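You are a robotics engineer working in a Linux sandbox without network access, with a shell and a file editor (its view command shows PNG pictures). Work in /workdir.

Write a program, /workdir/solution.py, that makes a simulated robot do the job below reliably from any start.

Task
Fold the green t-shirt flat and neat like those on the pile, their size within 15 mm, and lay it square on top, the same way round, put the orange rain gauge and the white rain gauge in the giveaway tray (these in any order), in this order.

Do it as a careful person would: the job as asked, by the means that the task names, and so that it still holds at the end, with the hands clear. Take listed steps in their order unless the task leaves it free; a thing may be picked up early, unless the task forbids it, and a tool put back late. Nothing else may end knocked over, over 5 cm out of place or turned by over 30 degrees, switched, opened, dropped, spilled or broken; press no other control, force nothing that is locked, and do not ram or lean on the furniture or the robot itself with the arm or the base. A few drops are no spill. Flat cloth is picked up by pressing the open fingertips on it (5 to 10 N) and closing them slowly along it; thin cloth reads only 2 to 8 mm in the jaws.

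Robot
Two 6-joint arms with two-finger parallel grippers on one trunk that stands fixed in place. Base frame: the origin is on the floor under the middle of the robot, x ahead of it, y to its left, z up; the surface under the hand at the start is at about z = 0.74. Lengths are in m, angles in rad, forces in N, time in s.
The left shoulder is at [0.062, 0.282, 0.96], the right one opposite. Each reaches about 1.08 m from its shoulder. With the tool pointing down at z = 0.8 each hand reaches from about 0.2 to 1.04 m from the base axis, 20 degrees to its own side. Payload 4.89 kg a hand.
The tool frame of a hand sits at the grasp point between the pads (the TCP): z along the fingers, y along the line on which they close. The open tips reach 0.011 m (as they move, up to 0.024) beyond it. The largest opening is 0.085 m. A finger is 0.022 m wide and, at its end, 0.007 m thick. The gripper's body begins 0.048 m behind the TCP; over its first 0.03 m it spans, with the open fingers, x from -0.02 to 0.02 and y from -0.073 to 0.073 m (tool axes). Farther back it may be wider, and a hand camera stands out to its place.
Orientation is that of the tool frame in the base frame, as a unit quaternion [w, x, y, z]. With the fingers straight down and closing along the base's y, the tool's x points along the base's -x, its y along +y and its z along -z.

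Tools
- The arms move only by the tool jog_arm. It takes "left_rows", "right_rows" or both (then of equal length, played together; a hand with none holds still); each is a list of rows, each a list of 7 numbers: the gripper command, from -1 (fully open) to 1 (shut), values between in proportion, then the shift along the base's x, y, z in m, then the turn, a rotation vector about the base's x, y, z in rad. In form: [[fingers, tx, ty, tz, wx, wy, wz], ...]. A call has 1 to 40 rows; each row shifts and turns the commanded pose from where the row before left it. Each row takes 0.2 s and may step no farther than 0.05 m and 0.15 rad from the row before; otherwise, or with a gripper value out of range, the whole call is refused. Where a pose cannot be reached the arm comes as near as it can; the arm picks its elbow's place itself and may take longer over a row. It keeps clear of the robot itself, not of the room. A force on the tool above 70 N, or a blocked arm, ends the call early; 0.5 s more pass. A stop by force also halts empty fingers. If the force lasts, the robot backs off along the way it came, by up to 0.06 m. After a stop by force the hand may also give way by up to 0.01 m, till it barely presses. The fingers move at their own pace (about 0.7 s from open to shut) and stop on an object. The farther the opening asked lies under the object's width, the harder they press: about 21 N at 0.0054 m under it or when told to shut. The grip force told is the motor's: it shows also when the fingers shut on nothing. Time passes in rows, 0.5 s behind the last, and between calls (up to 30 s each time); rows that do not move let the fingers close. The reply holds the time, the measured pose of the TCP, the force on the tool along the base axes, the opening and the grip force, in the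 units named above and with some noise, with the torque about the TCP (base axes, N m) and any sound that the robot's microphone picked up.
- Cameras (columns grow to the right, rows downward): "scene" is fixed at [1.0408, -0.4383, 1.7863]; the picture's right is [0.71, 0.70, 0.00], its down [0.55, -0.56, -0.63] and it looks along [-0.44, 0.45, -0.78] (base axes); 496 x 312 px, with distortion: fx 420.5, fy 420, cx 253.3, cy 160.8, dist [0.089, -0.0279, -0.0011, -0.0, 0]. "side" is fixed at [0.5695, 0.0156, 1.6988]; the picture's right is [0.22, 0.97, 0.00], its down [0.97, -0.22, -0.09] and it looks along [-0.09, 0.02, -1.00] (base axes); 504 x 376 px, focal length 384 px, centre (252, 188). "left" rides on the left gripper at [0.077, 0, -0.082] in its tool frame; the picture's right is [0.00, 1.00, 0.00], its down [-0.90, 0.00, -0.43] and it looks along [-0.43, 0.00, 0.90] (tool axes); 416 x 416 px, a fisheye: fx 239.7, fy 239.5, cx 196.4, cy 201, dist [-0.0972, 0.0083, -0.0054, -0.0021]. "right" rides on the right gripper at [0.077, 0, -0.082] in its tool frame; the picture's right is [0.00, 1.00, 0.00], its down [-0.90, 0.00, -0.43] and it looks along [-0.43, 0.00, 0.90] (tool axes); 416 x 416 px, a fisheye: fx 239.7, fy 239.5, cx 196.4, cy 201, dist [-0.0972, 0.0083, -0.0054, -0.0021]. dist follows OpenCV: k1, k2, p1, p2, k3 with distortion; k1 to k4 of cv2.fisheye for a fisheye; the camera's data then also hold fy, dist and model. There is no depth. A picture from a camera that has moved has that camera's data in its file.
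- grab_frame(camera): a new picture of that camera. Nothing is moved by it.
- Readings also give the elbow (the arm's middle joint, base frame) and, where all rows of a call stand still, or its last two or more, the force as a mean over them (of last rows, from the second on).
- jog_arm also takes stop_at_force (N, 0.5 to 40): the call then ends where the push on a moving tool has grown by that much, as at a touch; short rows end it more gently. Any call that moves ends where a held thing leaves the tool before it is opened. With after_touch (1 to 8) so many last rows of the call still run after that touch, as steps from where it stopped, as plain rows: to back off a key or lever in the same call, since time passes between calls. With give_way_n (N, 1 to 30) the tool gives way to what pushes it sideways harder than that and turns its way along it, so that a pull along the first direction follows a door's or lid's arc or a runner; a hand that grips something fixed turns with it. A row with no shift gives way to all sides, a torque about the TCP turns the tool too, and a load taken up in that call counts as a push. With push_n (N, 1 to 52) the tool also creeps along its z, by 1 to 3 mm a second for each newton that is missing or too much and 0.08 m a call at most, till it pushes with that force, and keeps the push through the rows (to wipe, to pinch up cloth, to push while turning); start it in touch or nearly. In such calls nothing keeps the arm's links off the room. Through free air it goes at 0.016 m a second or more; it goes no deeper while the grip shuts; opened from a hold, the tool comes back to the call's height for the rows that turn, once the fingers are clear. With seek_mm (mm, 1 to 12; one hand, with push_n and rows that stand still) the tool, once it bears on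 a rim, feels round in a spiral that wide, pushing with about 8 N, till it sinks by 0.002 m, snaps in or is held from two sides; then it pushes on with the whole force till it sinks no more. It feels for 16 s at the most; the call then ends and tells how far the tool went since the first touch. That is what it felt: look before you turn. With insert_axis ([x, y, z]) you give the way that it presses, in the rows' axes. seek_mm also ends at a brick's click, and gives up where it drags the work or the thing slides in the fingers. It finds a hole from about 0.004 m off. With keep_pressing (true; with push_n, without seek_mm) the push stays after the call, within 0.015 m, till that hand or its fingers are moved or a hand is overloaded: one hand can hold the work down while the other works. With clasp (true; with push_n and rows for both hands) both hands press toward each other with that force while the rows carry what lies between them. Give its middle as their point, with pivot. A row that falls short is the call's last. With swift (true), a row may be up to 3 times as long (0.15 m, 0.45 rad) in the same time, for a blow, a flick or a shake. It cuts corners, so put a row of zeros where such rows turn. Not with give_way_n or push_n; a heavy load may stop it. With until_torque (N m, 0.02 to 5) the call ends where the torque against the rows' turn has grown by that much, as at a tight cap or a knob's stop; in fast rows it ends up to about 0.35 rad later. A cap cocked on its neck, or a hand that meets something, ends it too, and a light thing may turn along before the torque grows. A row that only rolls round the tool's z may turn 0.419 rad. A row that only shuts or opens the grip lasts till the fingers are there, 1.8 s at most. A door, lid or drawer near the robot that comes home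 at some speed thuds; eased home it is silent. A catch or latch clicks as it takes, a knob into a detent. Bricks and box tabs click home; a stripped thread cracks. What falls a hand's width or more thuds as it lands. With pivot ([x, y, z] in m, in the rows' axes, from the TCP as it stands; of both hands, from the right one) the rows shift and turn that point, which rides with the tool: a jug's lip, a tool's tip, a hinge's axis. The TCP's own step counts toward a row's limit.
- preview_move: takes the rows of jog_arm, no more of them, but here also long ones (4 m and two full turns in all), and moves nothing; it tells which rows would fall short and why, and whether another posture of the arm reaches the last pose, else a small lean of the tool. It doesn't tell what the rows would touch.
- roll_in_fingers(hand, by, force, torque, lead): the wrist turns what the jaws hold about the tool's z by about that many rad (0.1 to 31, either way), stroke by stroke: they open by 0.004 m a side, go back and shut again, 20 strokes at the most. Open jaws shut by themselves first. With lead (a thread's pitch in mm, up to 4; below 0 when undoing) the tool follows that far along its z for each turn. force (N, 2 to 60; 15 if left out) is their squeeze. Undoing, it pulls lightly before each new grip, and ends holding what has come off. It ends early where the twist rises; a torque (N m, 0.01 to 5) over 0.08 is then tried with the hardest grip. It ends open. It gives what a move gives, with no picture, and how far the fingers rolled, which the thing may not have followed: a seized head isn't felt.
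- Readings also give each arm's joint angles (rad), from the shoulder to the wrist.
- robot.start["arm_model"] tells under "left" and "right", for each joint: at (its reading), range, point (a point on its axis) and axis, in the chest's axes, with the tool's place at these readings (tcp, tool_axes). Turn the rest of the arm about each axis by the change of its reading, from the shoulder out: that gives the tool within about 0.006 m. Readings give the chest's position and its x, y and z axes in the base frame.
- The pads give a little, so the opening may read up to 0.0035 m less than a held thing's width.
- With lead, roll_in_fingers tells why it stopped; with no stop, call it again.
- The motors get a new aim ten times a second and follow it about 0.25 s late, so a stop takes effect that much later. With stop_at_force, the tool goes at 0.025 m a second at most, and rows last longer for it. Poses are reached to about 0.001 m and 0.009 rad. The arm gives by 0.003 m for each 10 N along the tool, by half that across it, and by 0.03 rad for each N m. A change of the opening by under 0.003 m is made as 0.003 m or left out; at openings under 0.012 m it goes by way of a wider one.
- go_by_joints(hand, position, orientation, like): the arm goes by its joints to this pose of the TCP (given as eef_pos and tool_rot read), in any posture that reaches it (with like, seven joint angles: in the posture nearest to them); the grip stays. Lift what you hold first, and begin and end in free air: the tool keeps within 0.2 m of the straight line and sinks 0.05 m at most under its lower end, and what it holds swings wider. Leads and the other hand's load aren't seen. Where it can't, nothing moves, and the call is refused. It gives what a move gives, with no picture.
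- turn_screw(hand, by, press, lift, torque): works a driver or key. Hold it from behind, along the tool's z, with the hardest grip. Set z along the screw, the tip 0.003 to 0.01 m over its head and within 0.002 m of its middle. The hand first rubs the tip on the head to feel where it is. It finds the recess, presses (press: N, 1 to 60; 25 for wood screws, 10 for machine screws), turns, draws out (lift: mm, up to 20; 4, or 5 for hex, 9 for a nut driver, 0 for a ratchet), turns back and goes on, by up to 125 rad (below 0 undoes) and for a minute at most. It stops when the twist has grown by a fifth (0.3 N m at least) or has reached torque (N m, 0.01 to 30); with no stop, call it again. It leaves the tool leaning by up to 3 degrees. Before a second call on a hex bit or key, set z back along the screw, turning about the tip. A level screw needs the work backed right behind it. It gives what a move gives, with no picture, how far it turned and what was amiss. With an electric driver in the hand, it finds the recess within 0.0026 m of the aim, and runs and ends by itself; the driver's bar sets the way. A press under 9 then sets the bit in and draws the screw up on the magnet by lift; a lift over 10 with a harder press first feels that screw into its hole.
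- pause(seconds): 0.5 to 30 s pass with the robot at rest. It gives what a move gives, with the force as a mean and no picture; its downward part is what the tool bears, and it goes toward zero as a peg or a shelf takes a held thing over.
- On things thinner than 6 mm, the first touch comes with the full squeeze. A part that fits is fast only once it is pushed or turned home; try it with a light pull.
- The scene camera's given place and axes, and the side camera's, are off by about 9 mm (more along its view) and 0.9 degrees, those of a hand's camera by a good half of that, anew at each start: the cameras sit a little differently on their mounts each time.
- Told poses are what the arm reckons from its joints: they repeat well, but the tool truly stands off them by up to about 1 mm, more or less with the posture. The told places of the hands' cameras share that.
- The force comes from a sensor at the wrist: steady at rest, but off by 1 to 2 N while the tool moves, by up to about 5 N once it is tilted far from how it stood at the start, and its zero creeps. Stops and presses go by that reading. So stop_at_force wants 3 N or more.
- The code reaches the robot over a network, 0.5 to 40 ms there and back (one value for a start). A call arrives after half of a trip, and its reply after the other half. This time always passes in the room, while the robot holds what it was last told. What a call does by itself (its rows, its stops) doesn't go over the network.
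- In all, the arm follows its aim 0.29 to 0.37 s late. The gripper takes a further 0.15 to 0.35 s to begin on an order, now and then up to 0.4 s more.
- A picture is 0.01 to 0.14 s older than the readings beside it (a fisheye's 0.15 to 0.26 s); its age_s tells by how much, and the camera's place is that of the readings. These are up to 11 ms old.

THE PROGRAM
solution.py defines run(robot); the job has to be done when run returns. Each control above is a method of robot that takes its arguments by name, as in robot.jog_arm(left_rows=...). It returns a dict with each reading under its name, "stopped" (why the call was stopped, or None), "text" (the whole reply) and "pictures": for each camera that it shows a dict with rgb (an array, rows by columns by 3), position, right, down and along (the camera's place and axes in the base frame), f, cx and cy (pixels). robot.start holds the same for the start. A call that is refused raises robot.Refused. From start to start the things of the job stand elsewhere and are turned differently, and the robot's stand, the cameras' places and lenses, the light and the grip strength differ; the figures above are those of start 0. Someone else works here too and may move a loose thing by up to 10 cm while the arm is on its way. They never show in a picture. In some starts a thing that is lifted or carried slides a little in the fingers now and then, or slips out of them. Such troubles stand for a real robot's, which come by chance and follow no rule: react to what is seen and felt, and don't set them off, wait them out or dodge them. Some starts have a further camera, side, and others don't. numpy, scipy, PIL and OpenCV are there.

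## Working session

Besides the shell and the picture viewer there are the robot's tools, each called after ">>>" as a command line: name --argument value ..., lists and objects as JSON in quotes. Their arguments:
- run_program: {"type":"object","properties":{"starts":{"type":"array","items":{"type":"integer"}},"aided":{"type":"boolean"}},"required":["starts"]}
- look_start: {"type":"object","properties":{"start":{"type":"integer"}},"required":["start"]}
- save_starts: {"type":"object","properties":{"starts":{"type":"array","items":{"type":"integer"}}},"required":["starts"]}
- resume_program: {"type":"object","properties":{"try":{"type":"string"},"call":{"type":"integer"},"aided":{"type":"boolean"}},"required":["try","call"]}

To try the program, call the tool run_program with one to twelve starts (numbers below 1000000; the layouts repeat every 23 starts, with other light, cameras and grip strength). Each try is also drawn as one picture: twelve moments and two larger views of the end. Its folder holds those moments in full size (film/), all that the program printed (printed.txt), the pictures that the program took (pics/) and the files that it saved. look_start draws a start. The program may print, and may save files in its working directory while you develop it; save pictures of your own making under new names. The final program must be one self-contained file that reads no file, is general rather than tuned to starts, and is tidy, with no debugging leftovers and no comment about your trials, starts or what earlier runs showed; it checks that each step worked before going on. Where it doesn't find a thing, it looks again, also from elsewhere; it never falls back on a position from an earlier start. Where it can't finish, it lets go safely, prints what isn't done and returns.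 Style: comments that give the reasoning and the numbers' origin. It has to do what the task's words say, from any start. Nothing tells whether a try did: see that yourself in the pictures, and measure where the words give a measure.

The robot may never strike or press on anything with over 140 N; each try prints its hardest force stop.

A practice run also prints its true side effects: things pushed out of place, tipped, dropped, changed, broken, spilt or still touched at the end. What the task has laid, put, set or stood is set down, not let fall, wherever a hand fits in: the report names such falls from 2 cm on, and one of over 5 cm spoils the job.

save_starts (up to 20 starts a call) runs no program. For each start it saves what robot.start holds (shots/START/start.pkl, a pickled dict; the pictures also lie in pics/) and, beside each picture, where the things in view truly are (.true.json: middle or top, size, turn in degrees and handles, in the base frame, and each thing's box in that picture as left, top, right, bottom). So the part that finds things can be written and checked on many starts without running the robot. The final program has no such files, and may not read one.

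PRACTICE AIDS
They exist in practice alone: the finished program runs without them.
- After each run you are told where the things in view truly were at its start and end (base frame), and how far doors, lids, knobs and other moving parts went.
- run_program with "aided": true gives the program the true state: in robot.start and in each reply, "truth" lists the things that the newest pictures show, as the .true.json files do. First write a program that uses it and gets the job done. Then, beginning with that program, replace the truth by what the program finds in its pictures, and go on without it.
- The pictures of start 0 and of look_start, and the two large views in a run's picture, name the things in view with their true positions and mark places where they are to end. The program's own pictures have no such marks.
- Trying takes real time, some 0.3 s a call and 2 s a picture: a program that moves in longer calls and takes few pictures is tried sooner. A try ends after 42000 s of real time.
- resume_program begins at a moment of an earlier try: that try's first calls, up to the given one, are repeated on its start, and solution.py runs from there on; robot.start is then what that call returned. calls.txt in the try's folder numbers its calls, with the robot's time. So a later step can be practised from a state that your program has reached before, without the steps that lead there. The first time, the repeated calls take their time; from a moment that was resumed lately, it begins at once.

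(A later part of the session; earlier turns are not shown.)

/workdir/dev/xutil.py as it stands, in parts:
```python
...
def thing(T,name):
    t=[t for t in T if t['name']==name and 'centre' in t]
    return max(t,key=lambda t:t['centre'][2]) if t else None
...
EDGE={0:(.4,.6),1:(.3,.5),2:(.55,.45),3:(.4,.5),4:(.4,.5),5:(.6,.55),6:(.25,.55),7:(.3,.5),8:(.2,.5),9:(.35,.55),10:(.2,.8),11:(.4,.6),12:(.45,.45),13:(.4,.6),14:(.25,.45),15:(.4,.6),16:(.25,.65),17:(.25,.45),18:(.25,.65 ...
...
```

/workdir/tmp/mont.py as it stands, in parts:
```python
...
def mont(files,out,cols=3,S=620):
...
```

```bash
cd /workdir && for f in dev/hook.py dev/res.py dev/rig.py dev/xutil.py dev/dbg.py dev/fake.py dev/sol017.py solution.py tmp/t6.py tmp/sub.py tmp/mont.py tmp/rows.py tmp/z.py; do echo "### $f"; cat $f; done; nproc; free -g
```

```text
### dev/hook.py
"""Development wrapper: saves what the program sees, with the truth drawn in."""
from rig import *
import cloth, traceback
from cloth import *
class Dev(Cloth):
    def shape(self,cam,z=TABLE+0.004):
        f=sys._getframe(1); tag=(f.f_back if f.f_code.co_name=='look' else f).f_code.co_name
        t=shirt(self.arms,tag); s=Cloth.shape(self,cam,z); save(tag,draw(s,t)); pickle.dump((cam,t),open('c%02d_%s.pkl'%(cnt[0],tag),'wb')); return s
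    def spy(self):
        for c in('scene',):
            try: save('spy',self.arms.picture(c)['rgb'])
            except Exception: pass
        shirt(self.arms,'spy')
    def find_print(self,point,z):
        cam=self.picture(point+0.06,1.06); t=thing(self.arms.truth,'green t-shirt'); p=thing(self.arms.truth,'folded green t-shirt'); print('TRUTH',p and (p['centre'],p['yaw']),t)
        G=around(vec(point),0.19,0.001); v=G.view(cam,z)
        if t and z>0.8:
            c,u=self.pile; R=c+u*np.array([-.122-.1075j,.122-.1075j,.122+.1075j,-.122+.1075j])
            for q in R: cv2.circle(v,tuple(int(k) for k in G.pixel(vec(q))),2,(0,0,255),-1)
            for q,n in zip(t['own_corners']+[t['neck']],'ABDCN'): q=tuple(int(k) for k in G.pixel(q)); cv2.putText(v,n,q,0,0.4,(255,0,0),1); cv2.circle(v,q,2,(255,0,0),-1)
            K=(cx(np.array(t['corners']))-c)/u; print('RESULT corners',np.round(K,3),'sides',np.round(np.abs(K-np.roll(K,1)),3),'own',np.round((cx(np.array(t['own_corners']+[t['neck']]))-c)/u,3),'top',t['top_z'])
        save('pile' if z<0.8 else 'laid',v); pickle.dump((cam,t,self.pile),open('c%02d_pile.pkl'%cnt[0],'wb'))
        m=drop_mark(cam,vec(point),z)
        if m is None: raise Setback('no print')
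        return cx(m[0]),cx(m[1])
    def oblique(self,c=None,u=None,z=0.9,ks=(1,1j,-1j,-1)):
        if c is None: c,u=self.pile
        V=[]; K=[]
        for k in ks:
            n=u*k; p=pose(xyz(c-0.19*n,z),outward('right',vec(c))+wrap(np.angle(n)-outward('right',vec(c))),0.5*vec(n))
            if reachable('right',p):
                self.arms.move({'right':shifted(self.arms.pose('right'),dz=0.05)},{'right':shifted(p,dz=0.1)},{'right':p},STILL,speed=0.5,swift=True); K.append(self.arms.picture('right')); V.append(K[-1]['rgb'][::-1,::-1][130:330,50:380])
        if V: save('oblique',np.vstack(V)); pickle.dump((K,self.mount,c,u),open('o%02d.pkl'%cnt[0],'wb'))
        self.arms.move({'right':shifted(self.arms.pose('right'),dz=0.12)})
    def half_look(self,half): self.oblique(half[0]+0.12*half[1],half[1],0.85,(1j,))
### dev/res.py
"""Helpers for resumed experiments."""
from hook import *
import re
def resume(robot,run,pile):
    logto(); a=Arms(robot); S=int(run.split('start')[-1]); near,left=EDGE[S%23]
    l=[x for x in open(f'/workdir/runs/{run}/log.txt') if x.startswith('CAL')][0]
    e=np.array(l[l.index('[')+1:l.index(']')].split(),float); home=complex(l[l.index('('):l.index(')')+1]),np.exp(1j*np.radians(float(l.split()[-1])))
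    J=Dev(a,near,left,e,home); J.pile=(pile,1) if pile else home
    if pile: J.find_pile(pile)
    return J
def spy3(J,tag):
    V=[J.arms.picture(c)['rgb'] for c in('scene','left','right')]
    save(tag,np.vstack([cv2.resize(V[0],(416,262)),V[1][::-1,::-1][60:360],V[2][::-1,::-1][60:360]])); shirt(J.arms,tag)
### dev/rig.py
"""Development stand-ins: rigid things by truth, calibration, logging."""
from xutil import *
from dbg import *
STILL={'time':0.4}
def calibrate(a,P):
    out=outward('right',P); cams=[]
    for yaw,lo,ls,dist,bx,by in [(1.7,0.7,0,0.45,0,0),(1.7,0.3,0,0.25,0,-0.4),(0,0.35,0,0.4,0.6,-0.2),(0,0.3,0.5,0.25,0,-0.2),(0,0.7,0,0.35,0,-0.75),(0,0.3,-0.5,0.25,0,-0.2),(0,0.35,0,0.4,-0.6,-0.2),(-1.7,0.3,0,0.25,0,-0.4),(-1.7,0.7,0,0.45,0,0)]:
        p=pose([0,0,0],out+yaw,lo*heading(out)+ls*heading(out+np.pi/2))
        ray=unit(np.array([-0.43,0,0.9])+bx*np.array([0,1,0])+by*np.array([-0.9,0,-0.43]))
        p[:3]=P-rotation_of(p).apply(np.array([0.077,0,-0.082])+dist*ray)
        if reachable('right',p) and p[2]>0.89: a.move({'right':p},STILL,speed=0.5,swift=True); cams.append(a.picture('right'))
    e=np.zeros(6)
    for it in range(2):
        M=[(c,drop_mark(remounted(c,e),P[:2],P[2])) for c in cams]; M=[(c,m) for c,m in M if m]
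        e,P,r=fit_mount([(c,project(remounted(c,e),at(m[0],P[2]))) for c,m in M],P)
    u=np.mean([cx(m[1]) for c,m in M]); u=u/abs(u)*np.exp(-0.023j); c=cx(P)+u*(0.027-0.005j)
    print('CAL',e,r,c,np.degrees(np.angle(u))); return e,c,u
def clear2(a,T):
    near,left=EDGE[start_no()%23]; h='left'
    def fresh(n,z):
        t=thing(T,n)
        for k in range(4):
            a.move({h:leaned(h,at(t['centre'],z),0),'left_grip':0.075},speed=0.4,swift=True); a.picture(h); t2=thing(a.truth,n) or t
            if np.linalg.norm(np.subtract(t2['centre'],t['centre']))<0.005: break
            t=t2
        return t2
    for i,n in enumerate(('orange rain gauge','white rain gauge')):
        a.move({h:leaned(h,at(thing(T,n)['centre'],1.0),0)},speed=0.4,swift=True)
        for k in range(3):
            if carry(a,h,fresh(n,0.89)['centre'],(near+0.23+0.075*i,left-0.04),0.82,0,0,0.075) and not a.state['stopped']: break
    for k in range(3):
        a.move({h:leaned(h,at(thing(T,'giveaway tray')['centre'],1.0),0)},speed=0.4,swift=True)
        t=fresh('giveaway tray',0.89); T.append({**t,'centre':[*t['centre'][:2],0.76+1e-4*(k+1)]})
        if t['centre'][1]>left-0.1: break
        y=wrap(2*np.radians(t['yaw']+90))/2; g=np.array(t['centre'][:2])-0.062*heading(y)
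        p,q=pose(at(g,0.778),y+np.pi/2),pose([near+0.09,left-0.07-0.062,0.778],0)
        if y>0: q[3]=np.pi*0.999
        else: q[1]+=0.124
        if y>0: p[3]-=np.pi; q[3]=0
        a.move({h:shifted(p,dz=0.08),'left_grip':0.035},{h:p,'speed':0.1},{'left_grip':0})
        st=a.move({h:shifted(q,dz=0.002)},{h:q}); a.move({'left_grip':0.035},{h:shifted(a.pose(h),dz=0.2)})
        if not st: break
### dev/xutil.py
import os,pickle
from base import *
np.set_printoptions(precision=3,suppress=True,linewidth=220)
Z=0.74
import sys
def logto(): sys.stdout=open('log.txt','w',buffering=1)
def start_no(): return int(os.getcwd().split('start')[-1].split('_')[0])
def thing(T,name):
    t=[t for t in T if t['name']==name and 'centre' in t]
    return max(t,key=lambda t:t['centre'][2]) if t else None
def shirt(a,tag=''):
    t=thing(a.truth,'green t-shirt')
    if t: print('SHIRT',tag,'open',t['lies_open'],'own',t['own_corners'],'neck',t['neck'],'top',t['top_z'],{k:v for k,v in t.items() if k not in('name','centre','corners','own_corners','neck','top_z','lies_open','box')},flush=True)
    return t
cnt=[0]
def save(tag,rgb):
    cnt[0]+=1; cv2.imwrite('v%02d_%s.png'%(cnt[0],tag),rgb[:,:,::-1])
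def survey(a):
    a.move({'right':pose([0.68,-0.45,1.2]),'left':pose([0.68,0.25,1.2])})
    return pickle.load(open('/workdir/dev/layouts.pkl','rb'))[start_no()%23]
EDGE={0:(.4,.6),1:(.3,.5),2:(.55,.45),3:(.4,.5),4:(.4,.5),5:(.6,.55),6:(.25,.55),7:(.3,.5),8:(.2,.5),9:(.35,.55),10:(.2,.8),11:(.4,.6),12:(.45,.45),13:(.4,.6),14:(.25,.45),15:(.4,.6),16:(.25,.65),17:(.25,.45),18:(.25,.65),19:(.65,.45),20:(.6,.8),21:(.35,.55),22:(.55,.45)}
def carry(a,h,src,dst,z,y0,y1,w):
    p,q=leaned(h,at(src,z),y0),leaned(h,at(dst,z),y1)
    if p[4:].any() or q[4:].any():
        l=max(p[4:],q[4:],key=np.linalg.norm); p[4:]=l; q[4:]=l
    a.move({h:shifted(p,dz=0.15),h+'_grip':w},{h:shifted(p,dz=0.03)},{h:p,'speed':0.1})
    a.move({h+'_grip':0,'time':0.2})
    if a.width(h)<0.001: a.move({h+'_grip':w},{h:shifted(p,dz=0.25)}); return False
    a.move({h:shifted(p,dz=0.13)},{h:shifted(q,dz=0.13)},{h:shifted(q,dz=0.02)},{h:shifted(q,dz=0.001),'speed':0.05})
    a.move({h+'_grip':w,'time':0.4},{h:shifted(q,dz=0.15)}); return True
def clear(a,T):
    near,left=EDGE[start_no()%23]
    for i,n in enumerate(('orange rain gauge','white rain gauge')):
        c=thing(T,n)['centre']
        for k in range(3):
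            if carry(a,'left',c,(near+0.30+0.1*i,left-0.05),0.82,0,0,0.07): break
            a.picture('left'); c=(thing(a.truth,n) or thing(T,n))['centre']
    t=thing(T,'giveaway tray'); y=wrap(2*np.radians(t['yaw']+90))/2   # long side along y when y=0
    n=heading(y); g=np.array(t['centre'][:2])-0.062*n
    carry(a,'left',g,(near+0.11,left-0.075+0.062),0.785,y+np.pi/2,0,0.03)
def tipz(w): return 0.024-0.013*(w/0.085)**2.5
def pinch(a,P,w=0.04,push=7,rows=4):
    """P: hand-> pose with z = surface"""
    a.move({**{h:shifted(p,dz=0.09) for h,p in P.items()},**{h+'_grip':w for h in P}},{h:shifted(p,dz=tipz(w)+0.012) for h,p in P.items()})
    a.move({**{h+'_grip':w for h in P},'time':0.8},push_n=push)
    a.move({**{h+'_grip':0 for h in P},'time':0.2*rows,'ramp':True},push_n=push)
### dev/dbg.py
from see import *
def draw(s,t=None,extra=()):
    v=s.view.copy(); G=s.grid; px=lambda z:np.round(G.pixel(vec(np.asarray(z)))).astype(np.int32)
    o,r,m=s.collar(); txt='c%.1f'%(m*1e3)
    def piece(o,r,p,side,col):
        a,b=sorted(int(round(side*e/STEP)) for e in p); cv2.polylines(v,[px(o+r*PATTERN[np.arange(a,b)%len(PATTERN)])],False,col,1)
    piece(o,r,COLLAR_PIECE,1,(255,0,0))
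    L=s.lettering()
    if L: cv2.polylines(v,[px(L[0]+L[1]*np.array([0.07j,-0.07j,0,0.2]))],False,(0,0,255),1)
    side,o2,r2,m=s.sleeve(); txt+=' s%d:%.1f A%.3f %s'%(side,m*1e3,s.area,'F' if s.drop is not None else '')
    if m<0.008: piece(o2,r2,SLEEVE_PIECE,side,(255,0,255))
    if t:
        for p,n in zip(t['own_corners']+[t['neck']],'ABDCN'): q=tuple(int(k) for k in G.pixel(p)); cv2.putText(v,n,q,0,0.4,(255,0,0),1); cv2.circle(v,q,2,(255,0,0),-1)
    for z in extra: cv2.circle(v,tuple(int(k) for k in px(z)),3,(255,255,255),1)
    cv2.putText(v,txt,(5,v.shape[0]-8),0,0.6,(255,255,0),2)
    return v
### dev/fake.py
"""A stand-in robot that only follows rows; catches typos and unreachable poses before a real run."""
import sys,os,pickle,importlib.util
sys.path.insert(0,'/workdir/dev')
import numpy as np
from scipy.spatial.transform import Rotation as R
from base import arm_posture
class Fake:
    class Refused(Exception): pass
    def __init__(s,start,pic):
        s.start=pickle.load(open(f'/workdir/shots/{start%23}/start.pkl','rb')); s.s=dict(s.start); s.pic=pic; s.t=0
    def jog_arm(s,**k):
        s.s=dict(s.s)
        for h in('left','right'):
            rows=k.get(h+'_rows')
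            if rows is None: continue
            p=np.array(s.s[h+'_eef_pos']); w,x,y,z=s.s[h+'_tool_rot']; r=R.from_quat([x,y,z,w]); m=3 if k.get('swift') else 1
            for row in rows:
                assert np.linalg.norm(row[1:4])<=0.05*m and np.linalg.norm(row[4:])<=0.15*m,row
                p=p+row[1:4]; r=R.from_rotvec(row[4:])*r
                f=arm_posture(h,p,r)
                if f is None: print('UNREACH',h,p,file=sys.stderr)
            x,y,z,w=r.as_quat(); s.s[h+'_eef_pos']=p.tolist(); s.s[h+'_tool_rot']=[w,x,y,z]; s.s[h+'_grip_width']=max(0.005,(1-rows[-1][0])/2*0.085)
            if f: q=f[0]; s.s[h+'_joint angles']=[q[0],q[1],0,*q[2:]]
            n=len(rows)
        s.s['clock']+=0.2*n+0.5; s.s['stopped']=None
        return s.s
    def grab_frame(s,camera): return s.pic(s,camera)
### dev/sol017.py
import sys; sys.path.insert(0,'/workdir/dev')
from hook import *
B=dict(fold=0.24,slide=0.08,lean1=0.5,line=0.104,turn=-0.16,rise=0.17,end=0.088,lean2=0.55,rounds=5)
CFG={9:{**B},21:{**B,'turn':-0.14,'rise':0.185},7:{**B,'lean1':0,'lean2':0.0},0:{**B,'rise':0.15,'slide':0.12},4:{**B,'turn':-0.145,'end':0.08},17:{**B,'shoulders':1}}
def run(robot):
    logto(); a=Arms(robot); S=start_no(); near,left=EDGE[S%23]
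    T=list(survey(a)); e,pile,pu=calibrate(a,at(thing(T,'folded green t-shirt')['centre'],0.8))
    a.move({'right':pose([0.55,-0.5,1.15])},speed=0.5,swift=True); clear2(a,T)
    J=Dev(a,near,left,e,(pile,pu)); J.C=CFG[S]; J.heap=cx(np.array(thing(T,'green t-shirt')['centre']))
    try:
        J.fold_shirt(); J.find_print(J.pile[0],0.815); J.oblique(); J.return_pile()
    except Exception: print('FAIL',traceback.format_exc())
### solution.py
import sys; sys.path.insert(0,'/workdir/dev')
from res import *
import glob
N=len(glob.glob('/workdir/runs/0*_start9'))
def run(robot):
    J=resume(robot,'017_start9',0.559-0.398j); J.C=C=dict(fold=0.24,line=0.104,turn=-0.16,rise=0.15,end=0.094,lean2=0.55)
    V=int(os.getcwd().split('/')[-1][:3])%2; print('VARIANT',V)
    try:
        fold,way,length=J.halved(J.look()); self=J
        out,ends=1j*way,{"left":0.014,"right":length-0.043}; pile,pile_way=J.pile
        J.pinch({h:(fold+way*ends[h]+out*C["line"],out) for h in HANDS},TABLE+2*PLY,np.angle(pile_way/way),pile-fold,opening=0.04)
        start,span=J.holding(); span*=1+0.008/abs(span); line,left=span*pile_way/way,1j*pile_way
        middle=pile+pile_way*((ends["left"]+ends["right"]-length)/2)
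        def over(across,height,lean=0.0,th=0.0,comp=1): return J.carried(middle+across*left-comp*th*height*pile_way,line*np.cos(th)*np.exp(1j*th*comp),PILE_TOP+height,abs(line)*np.sin(th),lean=-lean*left)
        lifted=start-0.2*out,span,PILE_TOP+0.39; turn=C['turn']
        J.move(J.carried(start-0.03*out,span,TABLE+0.08),J.carried(*lifted,0.03),speed=0.3,swift=True)
        if V:
            J.move(*J.swung(lifted,(middle+(turn+0.235)*left-0.07*pile_way,line,lifted[2]),0.04),over(turn+0.235,0.38,0,0.2),STILL,speed=0.3,swift=True); spy3(J,'swung')
            J.move(over(turn+0.235,0.36,0,0.2),over(turn+0.16,0.33,0,0.2),over(turn+0.05,0.22,0,0.2),over(turn-0.01,0.17),speed=0.2); spy3(J,'turn')
        else:
            J.move(*J.swung(lifted,(middle+0.2*left-0.05*pile_way,line,lifted[2]),0.04),over(0.2,0.32,0,0.2),STILL,speed=0.3,swift=True); spy3(J,'swung')
            J.move(over(0.08,0.26,0,0.2),over(0.0,0.2,0,0.1),over(-0.06,0.17),over(-0.19,0.17),speed=0.2); spy3(J,'turn')
        J.move(over(-0.1,C["rise"]),over(C["end"]-0.05,0.05,C["lean2"]),{**over(C["end"],0.022,C["lean2"]),"speed":0.09},speed=0.2)
        J.release(opening=0.03); J.find_print(J.pile[0],0.815); J.oblique()
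    except Exception: print('FAIL',traceback.format_exc())
### tmp/t6.py
import sys,os,time; sys.path[:0]=['/workdir','/workdir/dev']
from fake import *
import solution, base, xutil, see, cv2, hook, cloth, plan
from see import *
def run(S):
    os.makedirs(f'/tmp/f_start{S}',exist_ok=True); os.chdir(f'/tmp/f_start{S}')
    near,left=xutil.EDGE[S%23]; T=pickle.load(open('/workdir/dev/layouts.pkl','rb'))[S%23]; pt=xutil.thing(T,'folded green t-shirt')
    home=complex(*pt['centre'][:2]),np.exp(1j*np.radians(pt['yaw']+90))
    f=Fake(S,None); a=base.Arms(f); a.verbose=False; J=cloth.Cloth(a,near,left,np.zeros(6),home); J.C=solution.CFG.get(S,solution.B); J.heap=complex(*xutil.thing(T,'green t-shirt')['centre'][:2]); J.spy=lambda:0
    P=see.PATTERN; clip=lambda t,lo,hi:P.real.clip(-t,0)+1j*P.imag.clip(lo,hi); flat=lambda Z,d=0:J.spot-0.239j+d-1j*Z
    xc=J.spot.real-0.01; ff=complex(min(near+0.24,0.82),J.spot.imag+0.13)
    seq=[(J.heap+np.array([0.15j,0.1,-0.1j,-0.1]),None),(J.spot+np.array([0,-0.3j+0.08,-0.3j-0.1]),None),(J.spot-0.085-0.14j+clip(1,-1,0.15)*np.exp(-2.7j),None),(flat(P,-0.01+0.06j),xc+1j*(J.spot.imag+0.018)),(ff-0.24j-1j*clip(0.24,-1,1),ff-0.043j)]
    if J.C.get('shoulders'): seq.insert(3,seq[3])
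    J.C=dict(J.C); J.half_look=lambda h:0
    def shape(cam,z=0):
        Z,L=seq.pop(0)
        im=np.full((*J.grid.shape,3),128,'u1'); cv2.fillPoly(im,[J.grid.pixel(vec(Z)).astype('i4')],(100,160,40)); s=Shape(J.grid,im,im[...,0]==100); s.dark=1; s.lettering=lambda:L and (L,-1j); return s
    J.shape=shape; a.picture=lambda c:dict(position=np.zeros(3),right=np.eye(3)[0],down=np.eye(3)[1],along=np.eye(3)[2]); J.find_print=lambda p,z:J.picture(p+0.06,1.06) and (p+J.pile[1]*cloth.PILE_PRINT*(z<0.8),J.pile[1])
    worst=[9,0]; jog=f.jog_arm
    def j2(**k):
        n=max(len(k.get(h+'_rows',[])) for h in HANDS)
        for i in range(n):
            r=jog(**{**k,**{h+'_rows':k[h+'_rows'][i:i+1] for h in HANDS if h+'_rows' in k}}); a.state=r
            try: g=plan.gap(*[plan.limbs(h,a.pose(h)) for h in HANDS])
            except TypeError: continue
            if g<worst[0]: worst[:]=g,[fr for fr in __import__('traceback').extract_stack() if 'cloth.py' in fr.filename][:2][-1].lineno if g<0.02 else 0
        return r
    rel=J.release
    def r2(*x,**k):
        if sys.exc_info()[1]: import traceback; print(S,'SETBACK',sys.exc_info()[1],[fr.lineno for fr in traceback.extract_tb(sys.exc_info()[2])],file=sys.stderr); raise IndexError
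        rel(*x,**k)
    J.release=r2
    f.jog_arm=j2; sys.stdout=open('log.txt','w')
    try: J.fold_shirt(); at_=J.pile; J.return_pile(); msg='ok pile %.2f %.2f -> %.2f %.2f'%(*vec(home[0]),*vec(at_[0]))
    except (cloth.Setback,IndexError) as e: import traceback; msg='SETBACK %s %s'%(e,[fr.lineno for fr in traceback.extract_tb(e.__traceback__)])
    print(S,near,msg,'gap %.3f line %d'%tuple(worst),file=sys.stderr)
for S in ([int(x) for x in sys.argv[1:]] or solution.CFG): run(S)
### tmp/sub.py
def sub(f,*pairs):
    s=open(f).read()
    for a,b in pairs:
        assert s.count(a)==1,(f,a,s.count(a)); s=s.replace(a,b)
    open(f,'w').write(s)
### tmp/mont.py
import sys,cv2,numpy as np,glob,os
def mont(files,out,cols=3,S=620):
    ims=[]
    for f in files:
        im=cv2.imread(f) if isinstance(f,str) else f
        k=min(S/im.shape[1],S/im.shape[0]); im=cv2.resize(im,None,fx=k,fy=k,interpolation=cv2.INTER_CUBIC if k>1 else cv2.INTER_AREA)
        if isinstance(f,str): cv2.putText(im,os.path.basename(f)[:-4],(3,14),0,0.5,(0,0,255),1)
        ims.append(im)
    rows=[]
    for i in range(0,len(ims),cols):
        H=max(m.shape[0] for m in ims[i:i+cols]); r=np.zeros((H,S*cols,3),np.uint8)
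        for j,m in enumerate(ims[i:i+cols]): r[:m.shape[0],j*S:j*S+m.shape[1]]=m[:,:S]
        rows.append(r)
    cv2.imwrite(out,np.vstack(rows))
if __name__=='__main__':
    mont(sys.argv[3:],'/workdir/tmp/m.png',int(sys.argv[1]),int(sys.argv[2]))
### tmp/rows.py
import sys,glob; sys.path.insert(0,'/workdir/tmp')
from mont import mont
import numpy as np
run,size,keys=sys.argv[1],int(sys.argv[2]),sys.argv[3].split(',')
dirs=sorted(glob.glob(f'/workdir/runs/{run}_start*'),key=lambda d:int(d.split('start')[-1]))
if len(sys.argv)>4: dirs=[d for d in dirs if d.split('start')[-1] in sys.argv[4].split(',')]
F=[[x for x in sorted(glob.glob(d+'/v*.png')) if any(k in x.split('/')[-1] for k in keys)] for d in dirs]
n=max(map(len,F)); print([d.split('start')[-1] for d in dirs])
if n<=2: mont([x for f in F for x in f],'/workdir/tmp/m.png',max(1,1950//size),size)
else: mont([x for f in F for x in f+[np.zeros((10,size,3),'u1')]*(n-len(f))],'/workdir/tmp/m.png',n,size)
### tmp/z.py
import cv2,numpy as np,glob,sys
R=[]
for r in sys.argv[1:]:
    V=[]
    for f in sorted(glob.glob(f'/workdir/runs/{r}/v*.png')):
        a=cv2.imread(f)
        if 'swung' in f or 'turn' in f: V.append(cv2.resize(a[262+60:562,60:300],(400,400)))
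        if 'laid' in f: V.append(cv2.resize(a,(400,400)))
        if 'oblique' in f: V.append(cv2.resize(a[:400],(330,400)))
    R.append(np.hstack(V))
w=max(r.shape[1] for r in R)
cv2.imwrite('/workdir/tmp/m.png',np.vstack([np.pad(r,((0,0),(0,w-r.shape[1]),(0,0))) for r in R]))
2
               total        used        free      shared  buff/cache   available
Mem:               3           0           3           0           0           3
Swap:              0           0           0
```

View /workdir/start0/pics/000_scene.png

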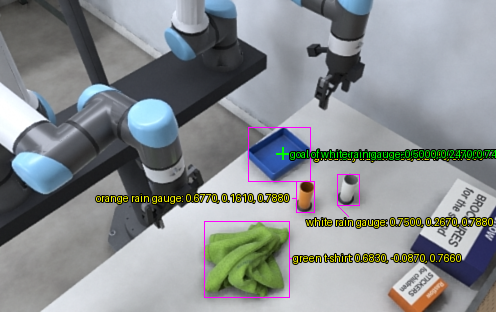

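```bash
cd /workdir && cat > tmp/s1.py <<'E'
import sys,pickle; sys.path[:0]=['/workdir/dev','/workdir/tmp']
from see import *
from mont import mont
V=[]
for s in (0,2,8,19):
    D=pickle.load(open(f'runs/013_start{s}/out.pkl','rb'))
    for t in ('l0','r0','l1','r1'): V.append(np.ascontiguousarray(D[t][0]['rgb'][::-1,::-1,::-1]))
print(list(D)); print(D['l0'][1])
mont(V,'tmp/m.png',4,416)
E
python tmp/s1.py; ls runs | tr '\n' ' ' | head -c 3000; ls shots
```

```text
['l0', 'r0', 'l1', 'r1', 'cal0', 'cal1', 'cal2', 'cal3', 'cal4', 'cal5', 'cal6', 'cal7', 'cal8', 'cal9', 'orangehi', 'orangelo', 'whitehi', 'whitelo', 'giveawayhi', 'giveawaylo']
[{'name': 'green t-shirt', 'centre': [0.951, -0.34, 0.766], 'corners': [[1.044, -0.264, 0.743], [0.882, -0.207, 0.748], [0.849, -0.418, 0.745], [1.009, -0.46, 0.77]], 'top_z': 0.82, 'own_corners': [[0.909, -0.382, 0.746], [0.916, -0.329, 0.742], [0.973, -0.367, 0.741], [0.894, -0.205, 0.747]], 'lies_open': 0.2, 'neck': [0.974, -0.289, 0.742]}, {'name': 'orange rain gauge', 'centre': [0.792, 0.138, 0.788], 'size': [0.048, 0.048, 0.095], 'yaw': -138.0, 'tilt': 0, 'foot_top_z': [0.74, 0.835]}, {'name': 'giveaway tray', 'top': [0.813, -0.059, 0.744], 'size': [0.148, 0.118], 'yaw': 168.0}, {'name': 'white rain gauge', 'centre': [0.901, 0.107, 0.788], 'size': [0.048, 0.048, 0.095], 'yaw': -134.0, 'tilt': 0, 'foot_top_z': [0.74, 0.835]}]
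002_start1 004_start0 005_start0 005_start1 005_start10 005_start11 005_start2 005_start3 005_start4 005_start5 005_start6 005_start7 005_start8 005_start9 006_start12 006_start13 006_start14 006_start15 006_start16 006_start17 006_start18 006_start19 006_start20 006_start21 006_start22 007_start12 007_start3 007_start35 007_start49 007_start55 007_start9 008_start12 008_start3 008_start35 008_start49 008_start55 008_start9 009_start0 010_start1 011_start21 011_start26 011_start3 011_start32 011_start55 011_start9 012_start21 012_start26 012_start32 012_start44 012_start55 012_start9 013_start0 013_start10 013_start12 013_start14 013_start17 013_start19 013_start2 013_start20 013_start22 013_start5 013_start7 013_start8 014_start21 014_start26 014_start32 014_start44 014_start55 014_start9 015_start0 015_start11 015_start13 015_start21 015_start3 015_start9 016_start0 016_start17 016_start21 016_start26 016_start4 016_start9 017_start0 017_start17 017_start21 017_start4 017_start7 017_start9 018_start9 019_start9 020_start9 0
1
10
11
12
13
14
15
16
17
18
19
2
20
21
22
23
24
25
26
27
28
29
3
30
31
32
33
34
35
36
37
38
39
4
5
6
7
8
9
```

View /workdir/tmp/m.png

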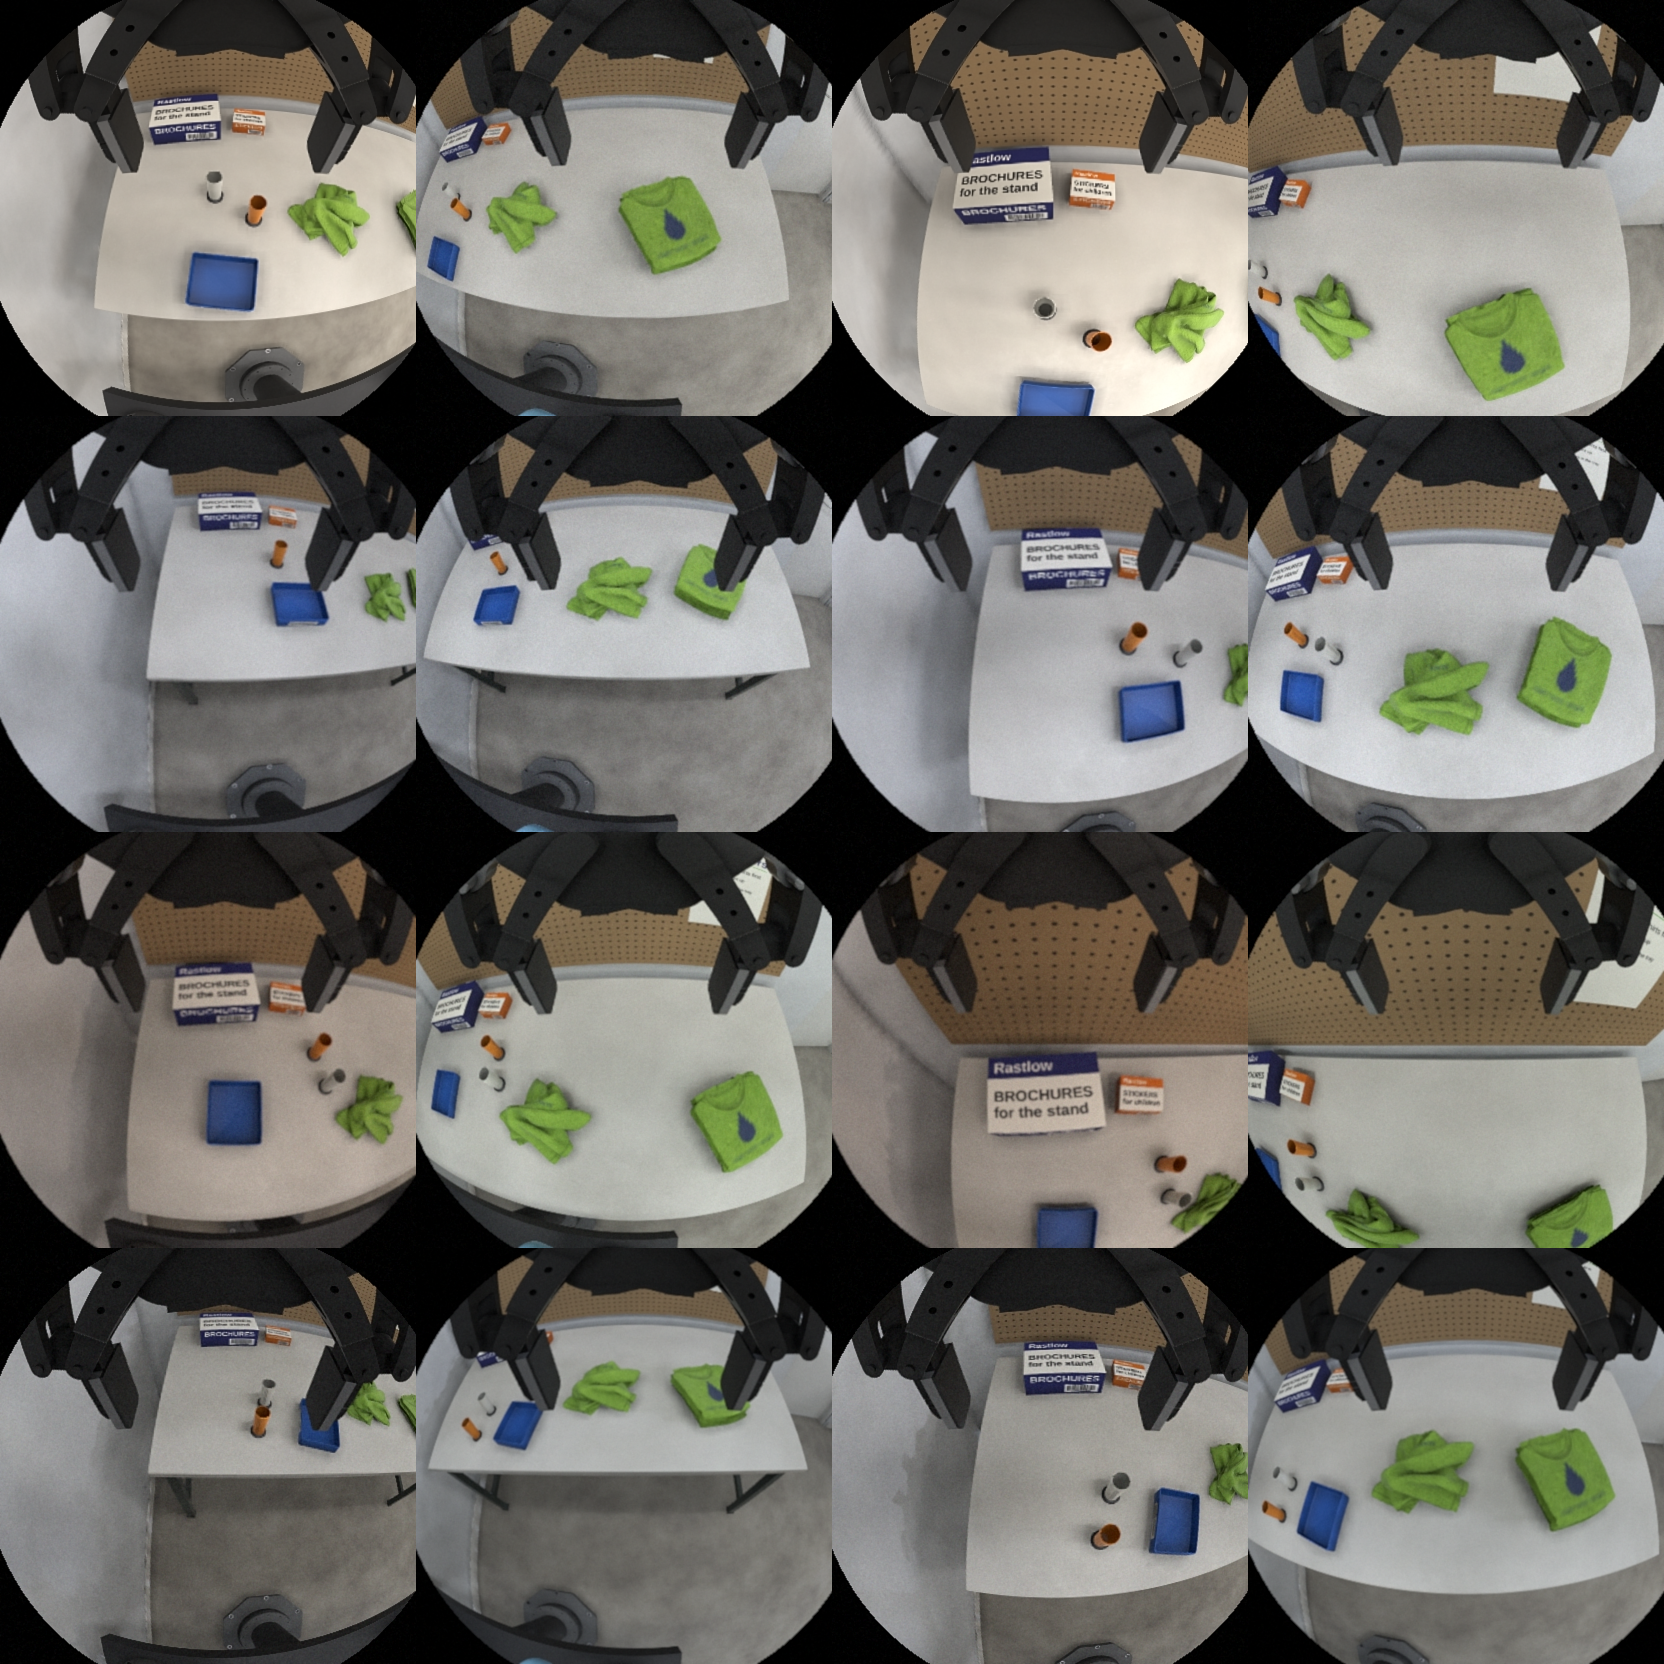

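```bash
cd /workdir && cat > tmp/s1.py <<'E'
import sys,pickle; sys.path[:0]=['/workdir/dev','/workdir/tmp']
from see import *
from mont import mont
V=[]
for s in (0,2,8):
    D=pickle.load(open(f'runs/013_start{s}/out.pkl','rb'))
    for t in ('orangehi','orangelo','whitehi','whitelo','giveawayhi'): V.append(np.ascontiguousarray(D[t][0]['rgb'][::-1,::-1,::-1]))
mont(V,'tmp/m.png',5,330)
import xutil
T=pickle.load(open('dev/layouts.pkl','rb'))
for s in range(23):
    n,l=xutil.EDGE[s]; o=[]
    for nm in ('green t-shirt','folded green t-shirt','giveaway tray','orange rain gauge','white rain gauge'):
        t=xutil.thing(T[s],nm); o.append('%.2f %5.2f %4.0f'%(t['centre'][0],t['centre'][1],t.get('yaw',0) if 'gauge' not in nm else 0) if t else '?')
    print('%2d'%s,'%.2f %.2f'%(n,l),' | '.join(o))
E
python tmp/s1.py
```

```text
 0 0.40 0.60 0.68 -0.09    0 | 0.65 -0.53  -67 | 0.50  0.25  -96 | 0.68  0.16    0 | 0.75  0.27    0
 1 0.30 0.50 0.56 -0.25    0 | 0.51 -0.61  -94 | 0.42  0.16 -102 | 0.58  0.08    0 | 0.73  0.20    0
 2 0.55 0.45 0.83 -0.38    0 | 0.86 -0.69 -117 | 0.77  0.02  -89 | 0.94  0.06    0 | 0.90 -0.09    0
 3 0.40 0.50 0.64 -0.21    0 | 0.64 -0.70  -64 | 0.52  0.14  -73 | 0.77  0.05    0 | 0.67  0.14    0
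 4 0.40 0.50 0.61 -0.26    0 | 0.69 -0.65 -109 | 0.52  0.16  -72 | 0.79  0.04    0 | 0.78  0.20    0
 5 0.60 0.55 0.92 -0.19    0 | 0.93 -0.56  -93 | 0.77  0.08  -77 | 0.75  0.37    0 | 0.92  0.32    0
 6 0.25 0.55 0.55 -0.25    0 | 0.48 -0.56  -97 | 0.45  0.11  -96 | 0.67 -0.05    0 | 0.62  0.26    0
 7 0.30 0.50 0.60 -0.24    0 | 0.60 -0.58 -110 | 0.47  0.04  -98 | 0.62  0.07    0 | 0.80  0.16    0
 8 0.20 0.50 0.48 -0.21    0 | 0.47 -0.72  -67 | 0.50  0.22  179 | 0.67 -0.02    0 | 0.57 -0.04    0
 9 0.35 0.55 0.65 -0.23    0 | 0.57 -0.65  -74 | 0.49  0.09 -119 | 0.72  0.09    0 | 0.53  0.25    0
10 0.20 0.80 0.45  0.09    0 | 0.47 -0.32  -69 | 0.35  0.32 -111 | 0.53  0.21    0 | 0.64  0.34    0
11 0.40 0.60 0.66 -0.22    0 | 0.68 -0.50  -69 | 0.52  0.24 -109 | 0.78  0.16    0 | 0.67  0.31    0
12 0.45 0.45 0.75 -0.28    0 | 0.63 -0.78  -90 | 0.61  0.15  -80 | 0.81  0.27    0 | 0.78 -0.01    0
13 0.40 0.60 0.70 -0.14    0 | 0.65 -0.49 -105 | 0.51  0.25  -82 | 0.88  0.15    0 | 0.78  0.22    0
14 0.25 0.45 0.56 -0.32    0 | 0.50 -0.65  -68 | 0.47 -0.03 -143 | 0.70  0.02    0 | 0.47  0.20    0
15 0.40 0.60 0.66 -0.18    0 | 0.68 -0.47  -62 | 0.68  0.10   94 | 0.70  0.24    0 | 0.60  0.36    0
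16 0.25 0.65 0.56 -0.12    0 | 0.54 -0.50 -112 | 0.34  0.24  -90 | 0.53  0.19    0 | 0.70  0.25    0
17 0.25 0.45 0.52 -0.36    0 | 0.57 -0.77 -101 | 0.41  0.05  144 | 0.70  0.06    0 | 0.68  0.14    0
18 0.25 0.65 0.53 -0.15    0 | 0.44 -0.55  -82 | 0.40  0.20 -102 | 0.60  0.30    0 | 0.63  0.11    0
19 0.65 0.45 0.95 -0.34    0 | 0.93 -0.69  -71 | 0.81 -0.06  168 | 0.79  0.14    0 | 0.90  0.11    0
20 0.60 0.80 0.89  0.09    0 | 0.93 -0.37  -97 | 0.72  0.46  -90 | 0.77  0.30    0 | 0.92  0.45    0
21 0.35 0.55 0.64 -0.27    0 | 0.54 -0.67  -82 | 0.56  0.09  -61 | 0.69  0.33    0 | 0.69  0.24    0
22 0.55 0.45 0.83 -0.38    0 | 0.80 -0.72 -109 | 0.73 -0.02   48 | 0.89 -0.00    0 | 0.79  0.17    0
```

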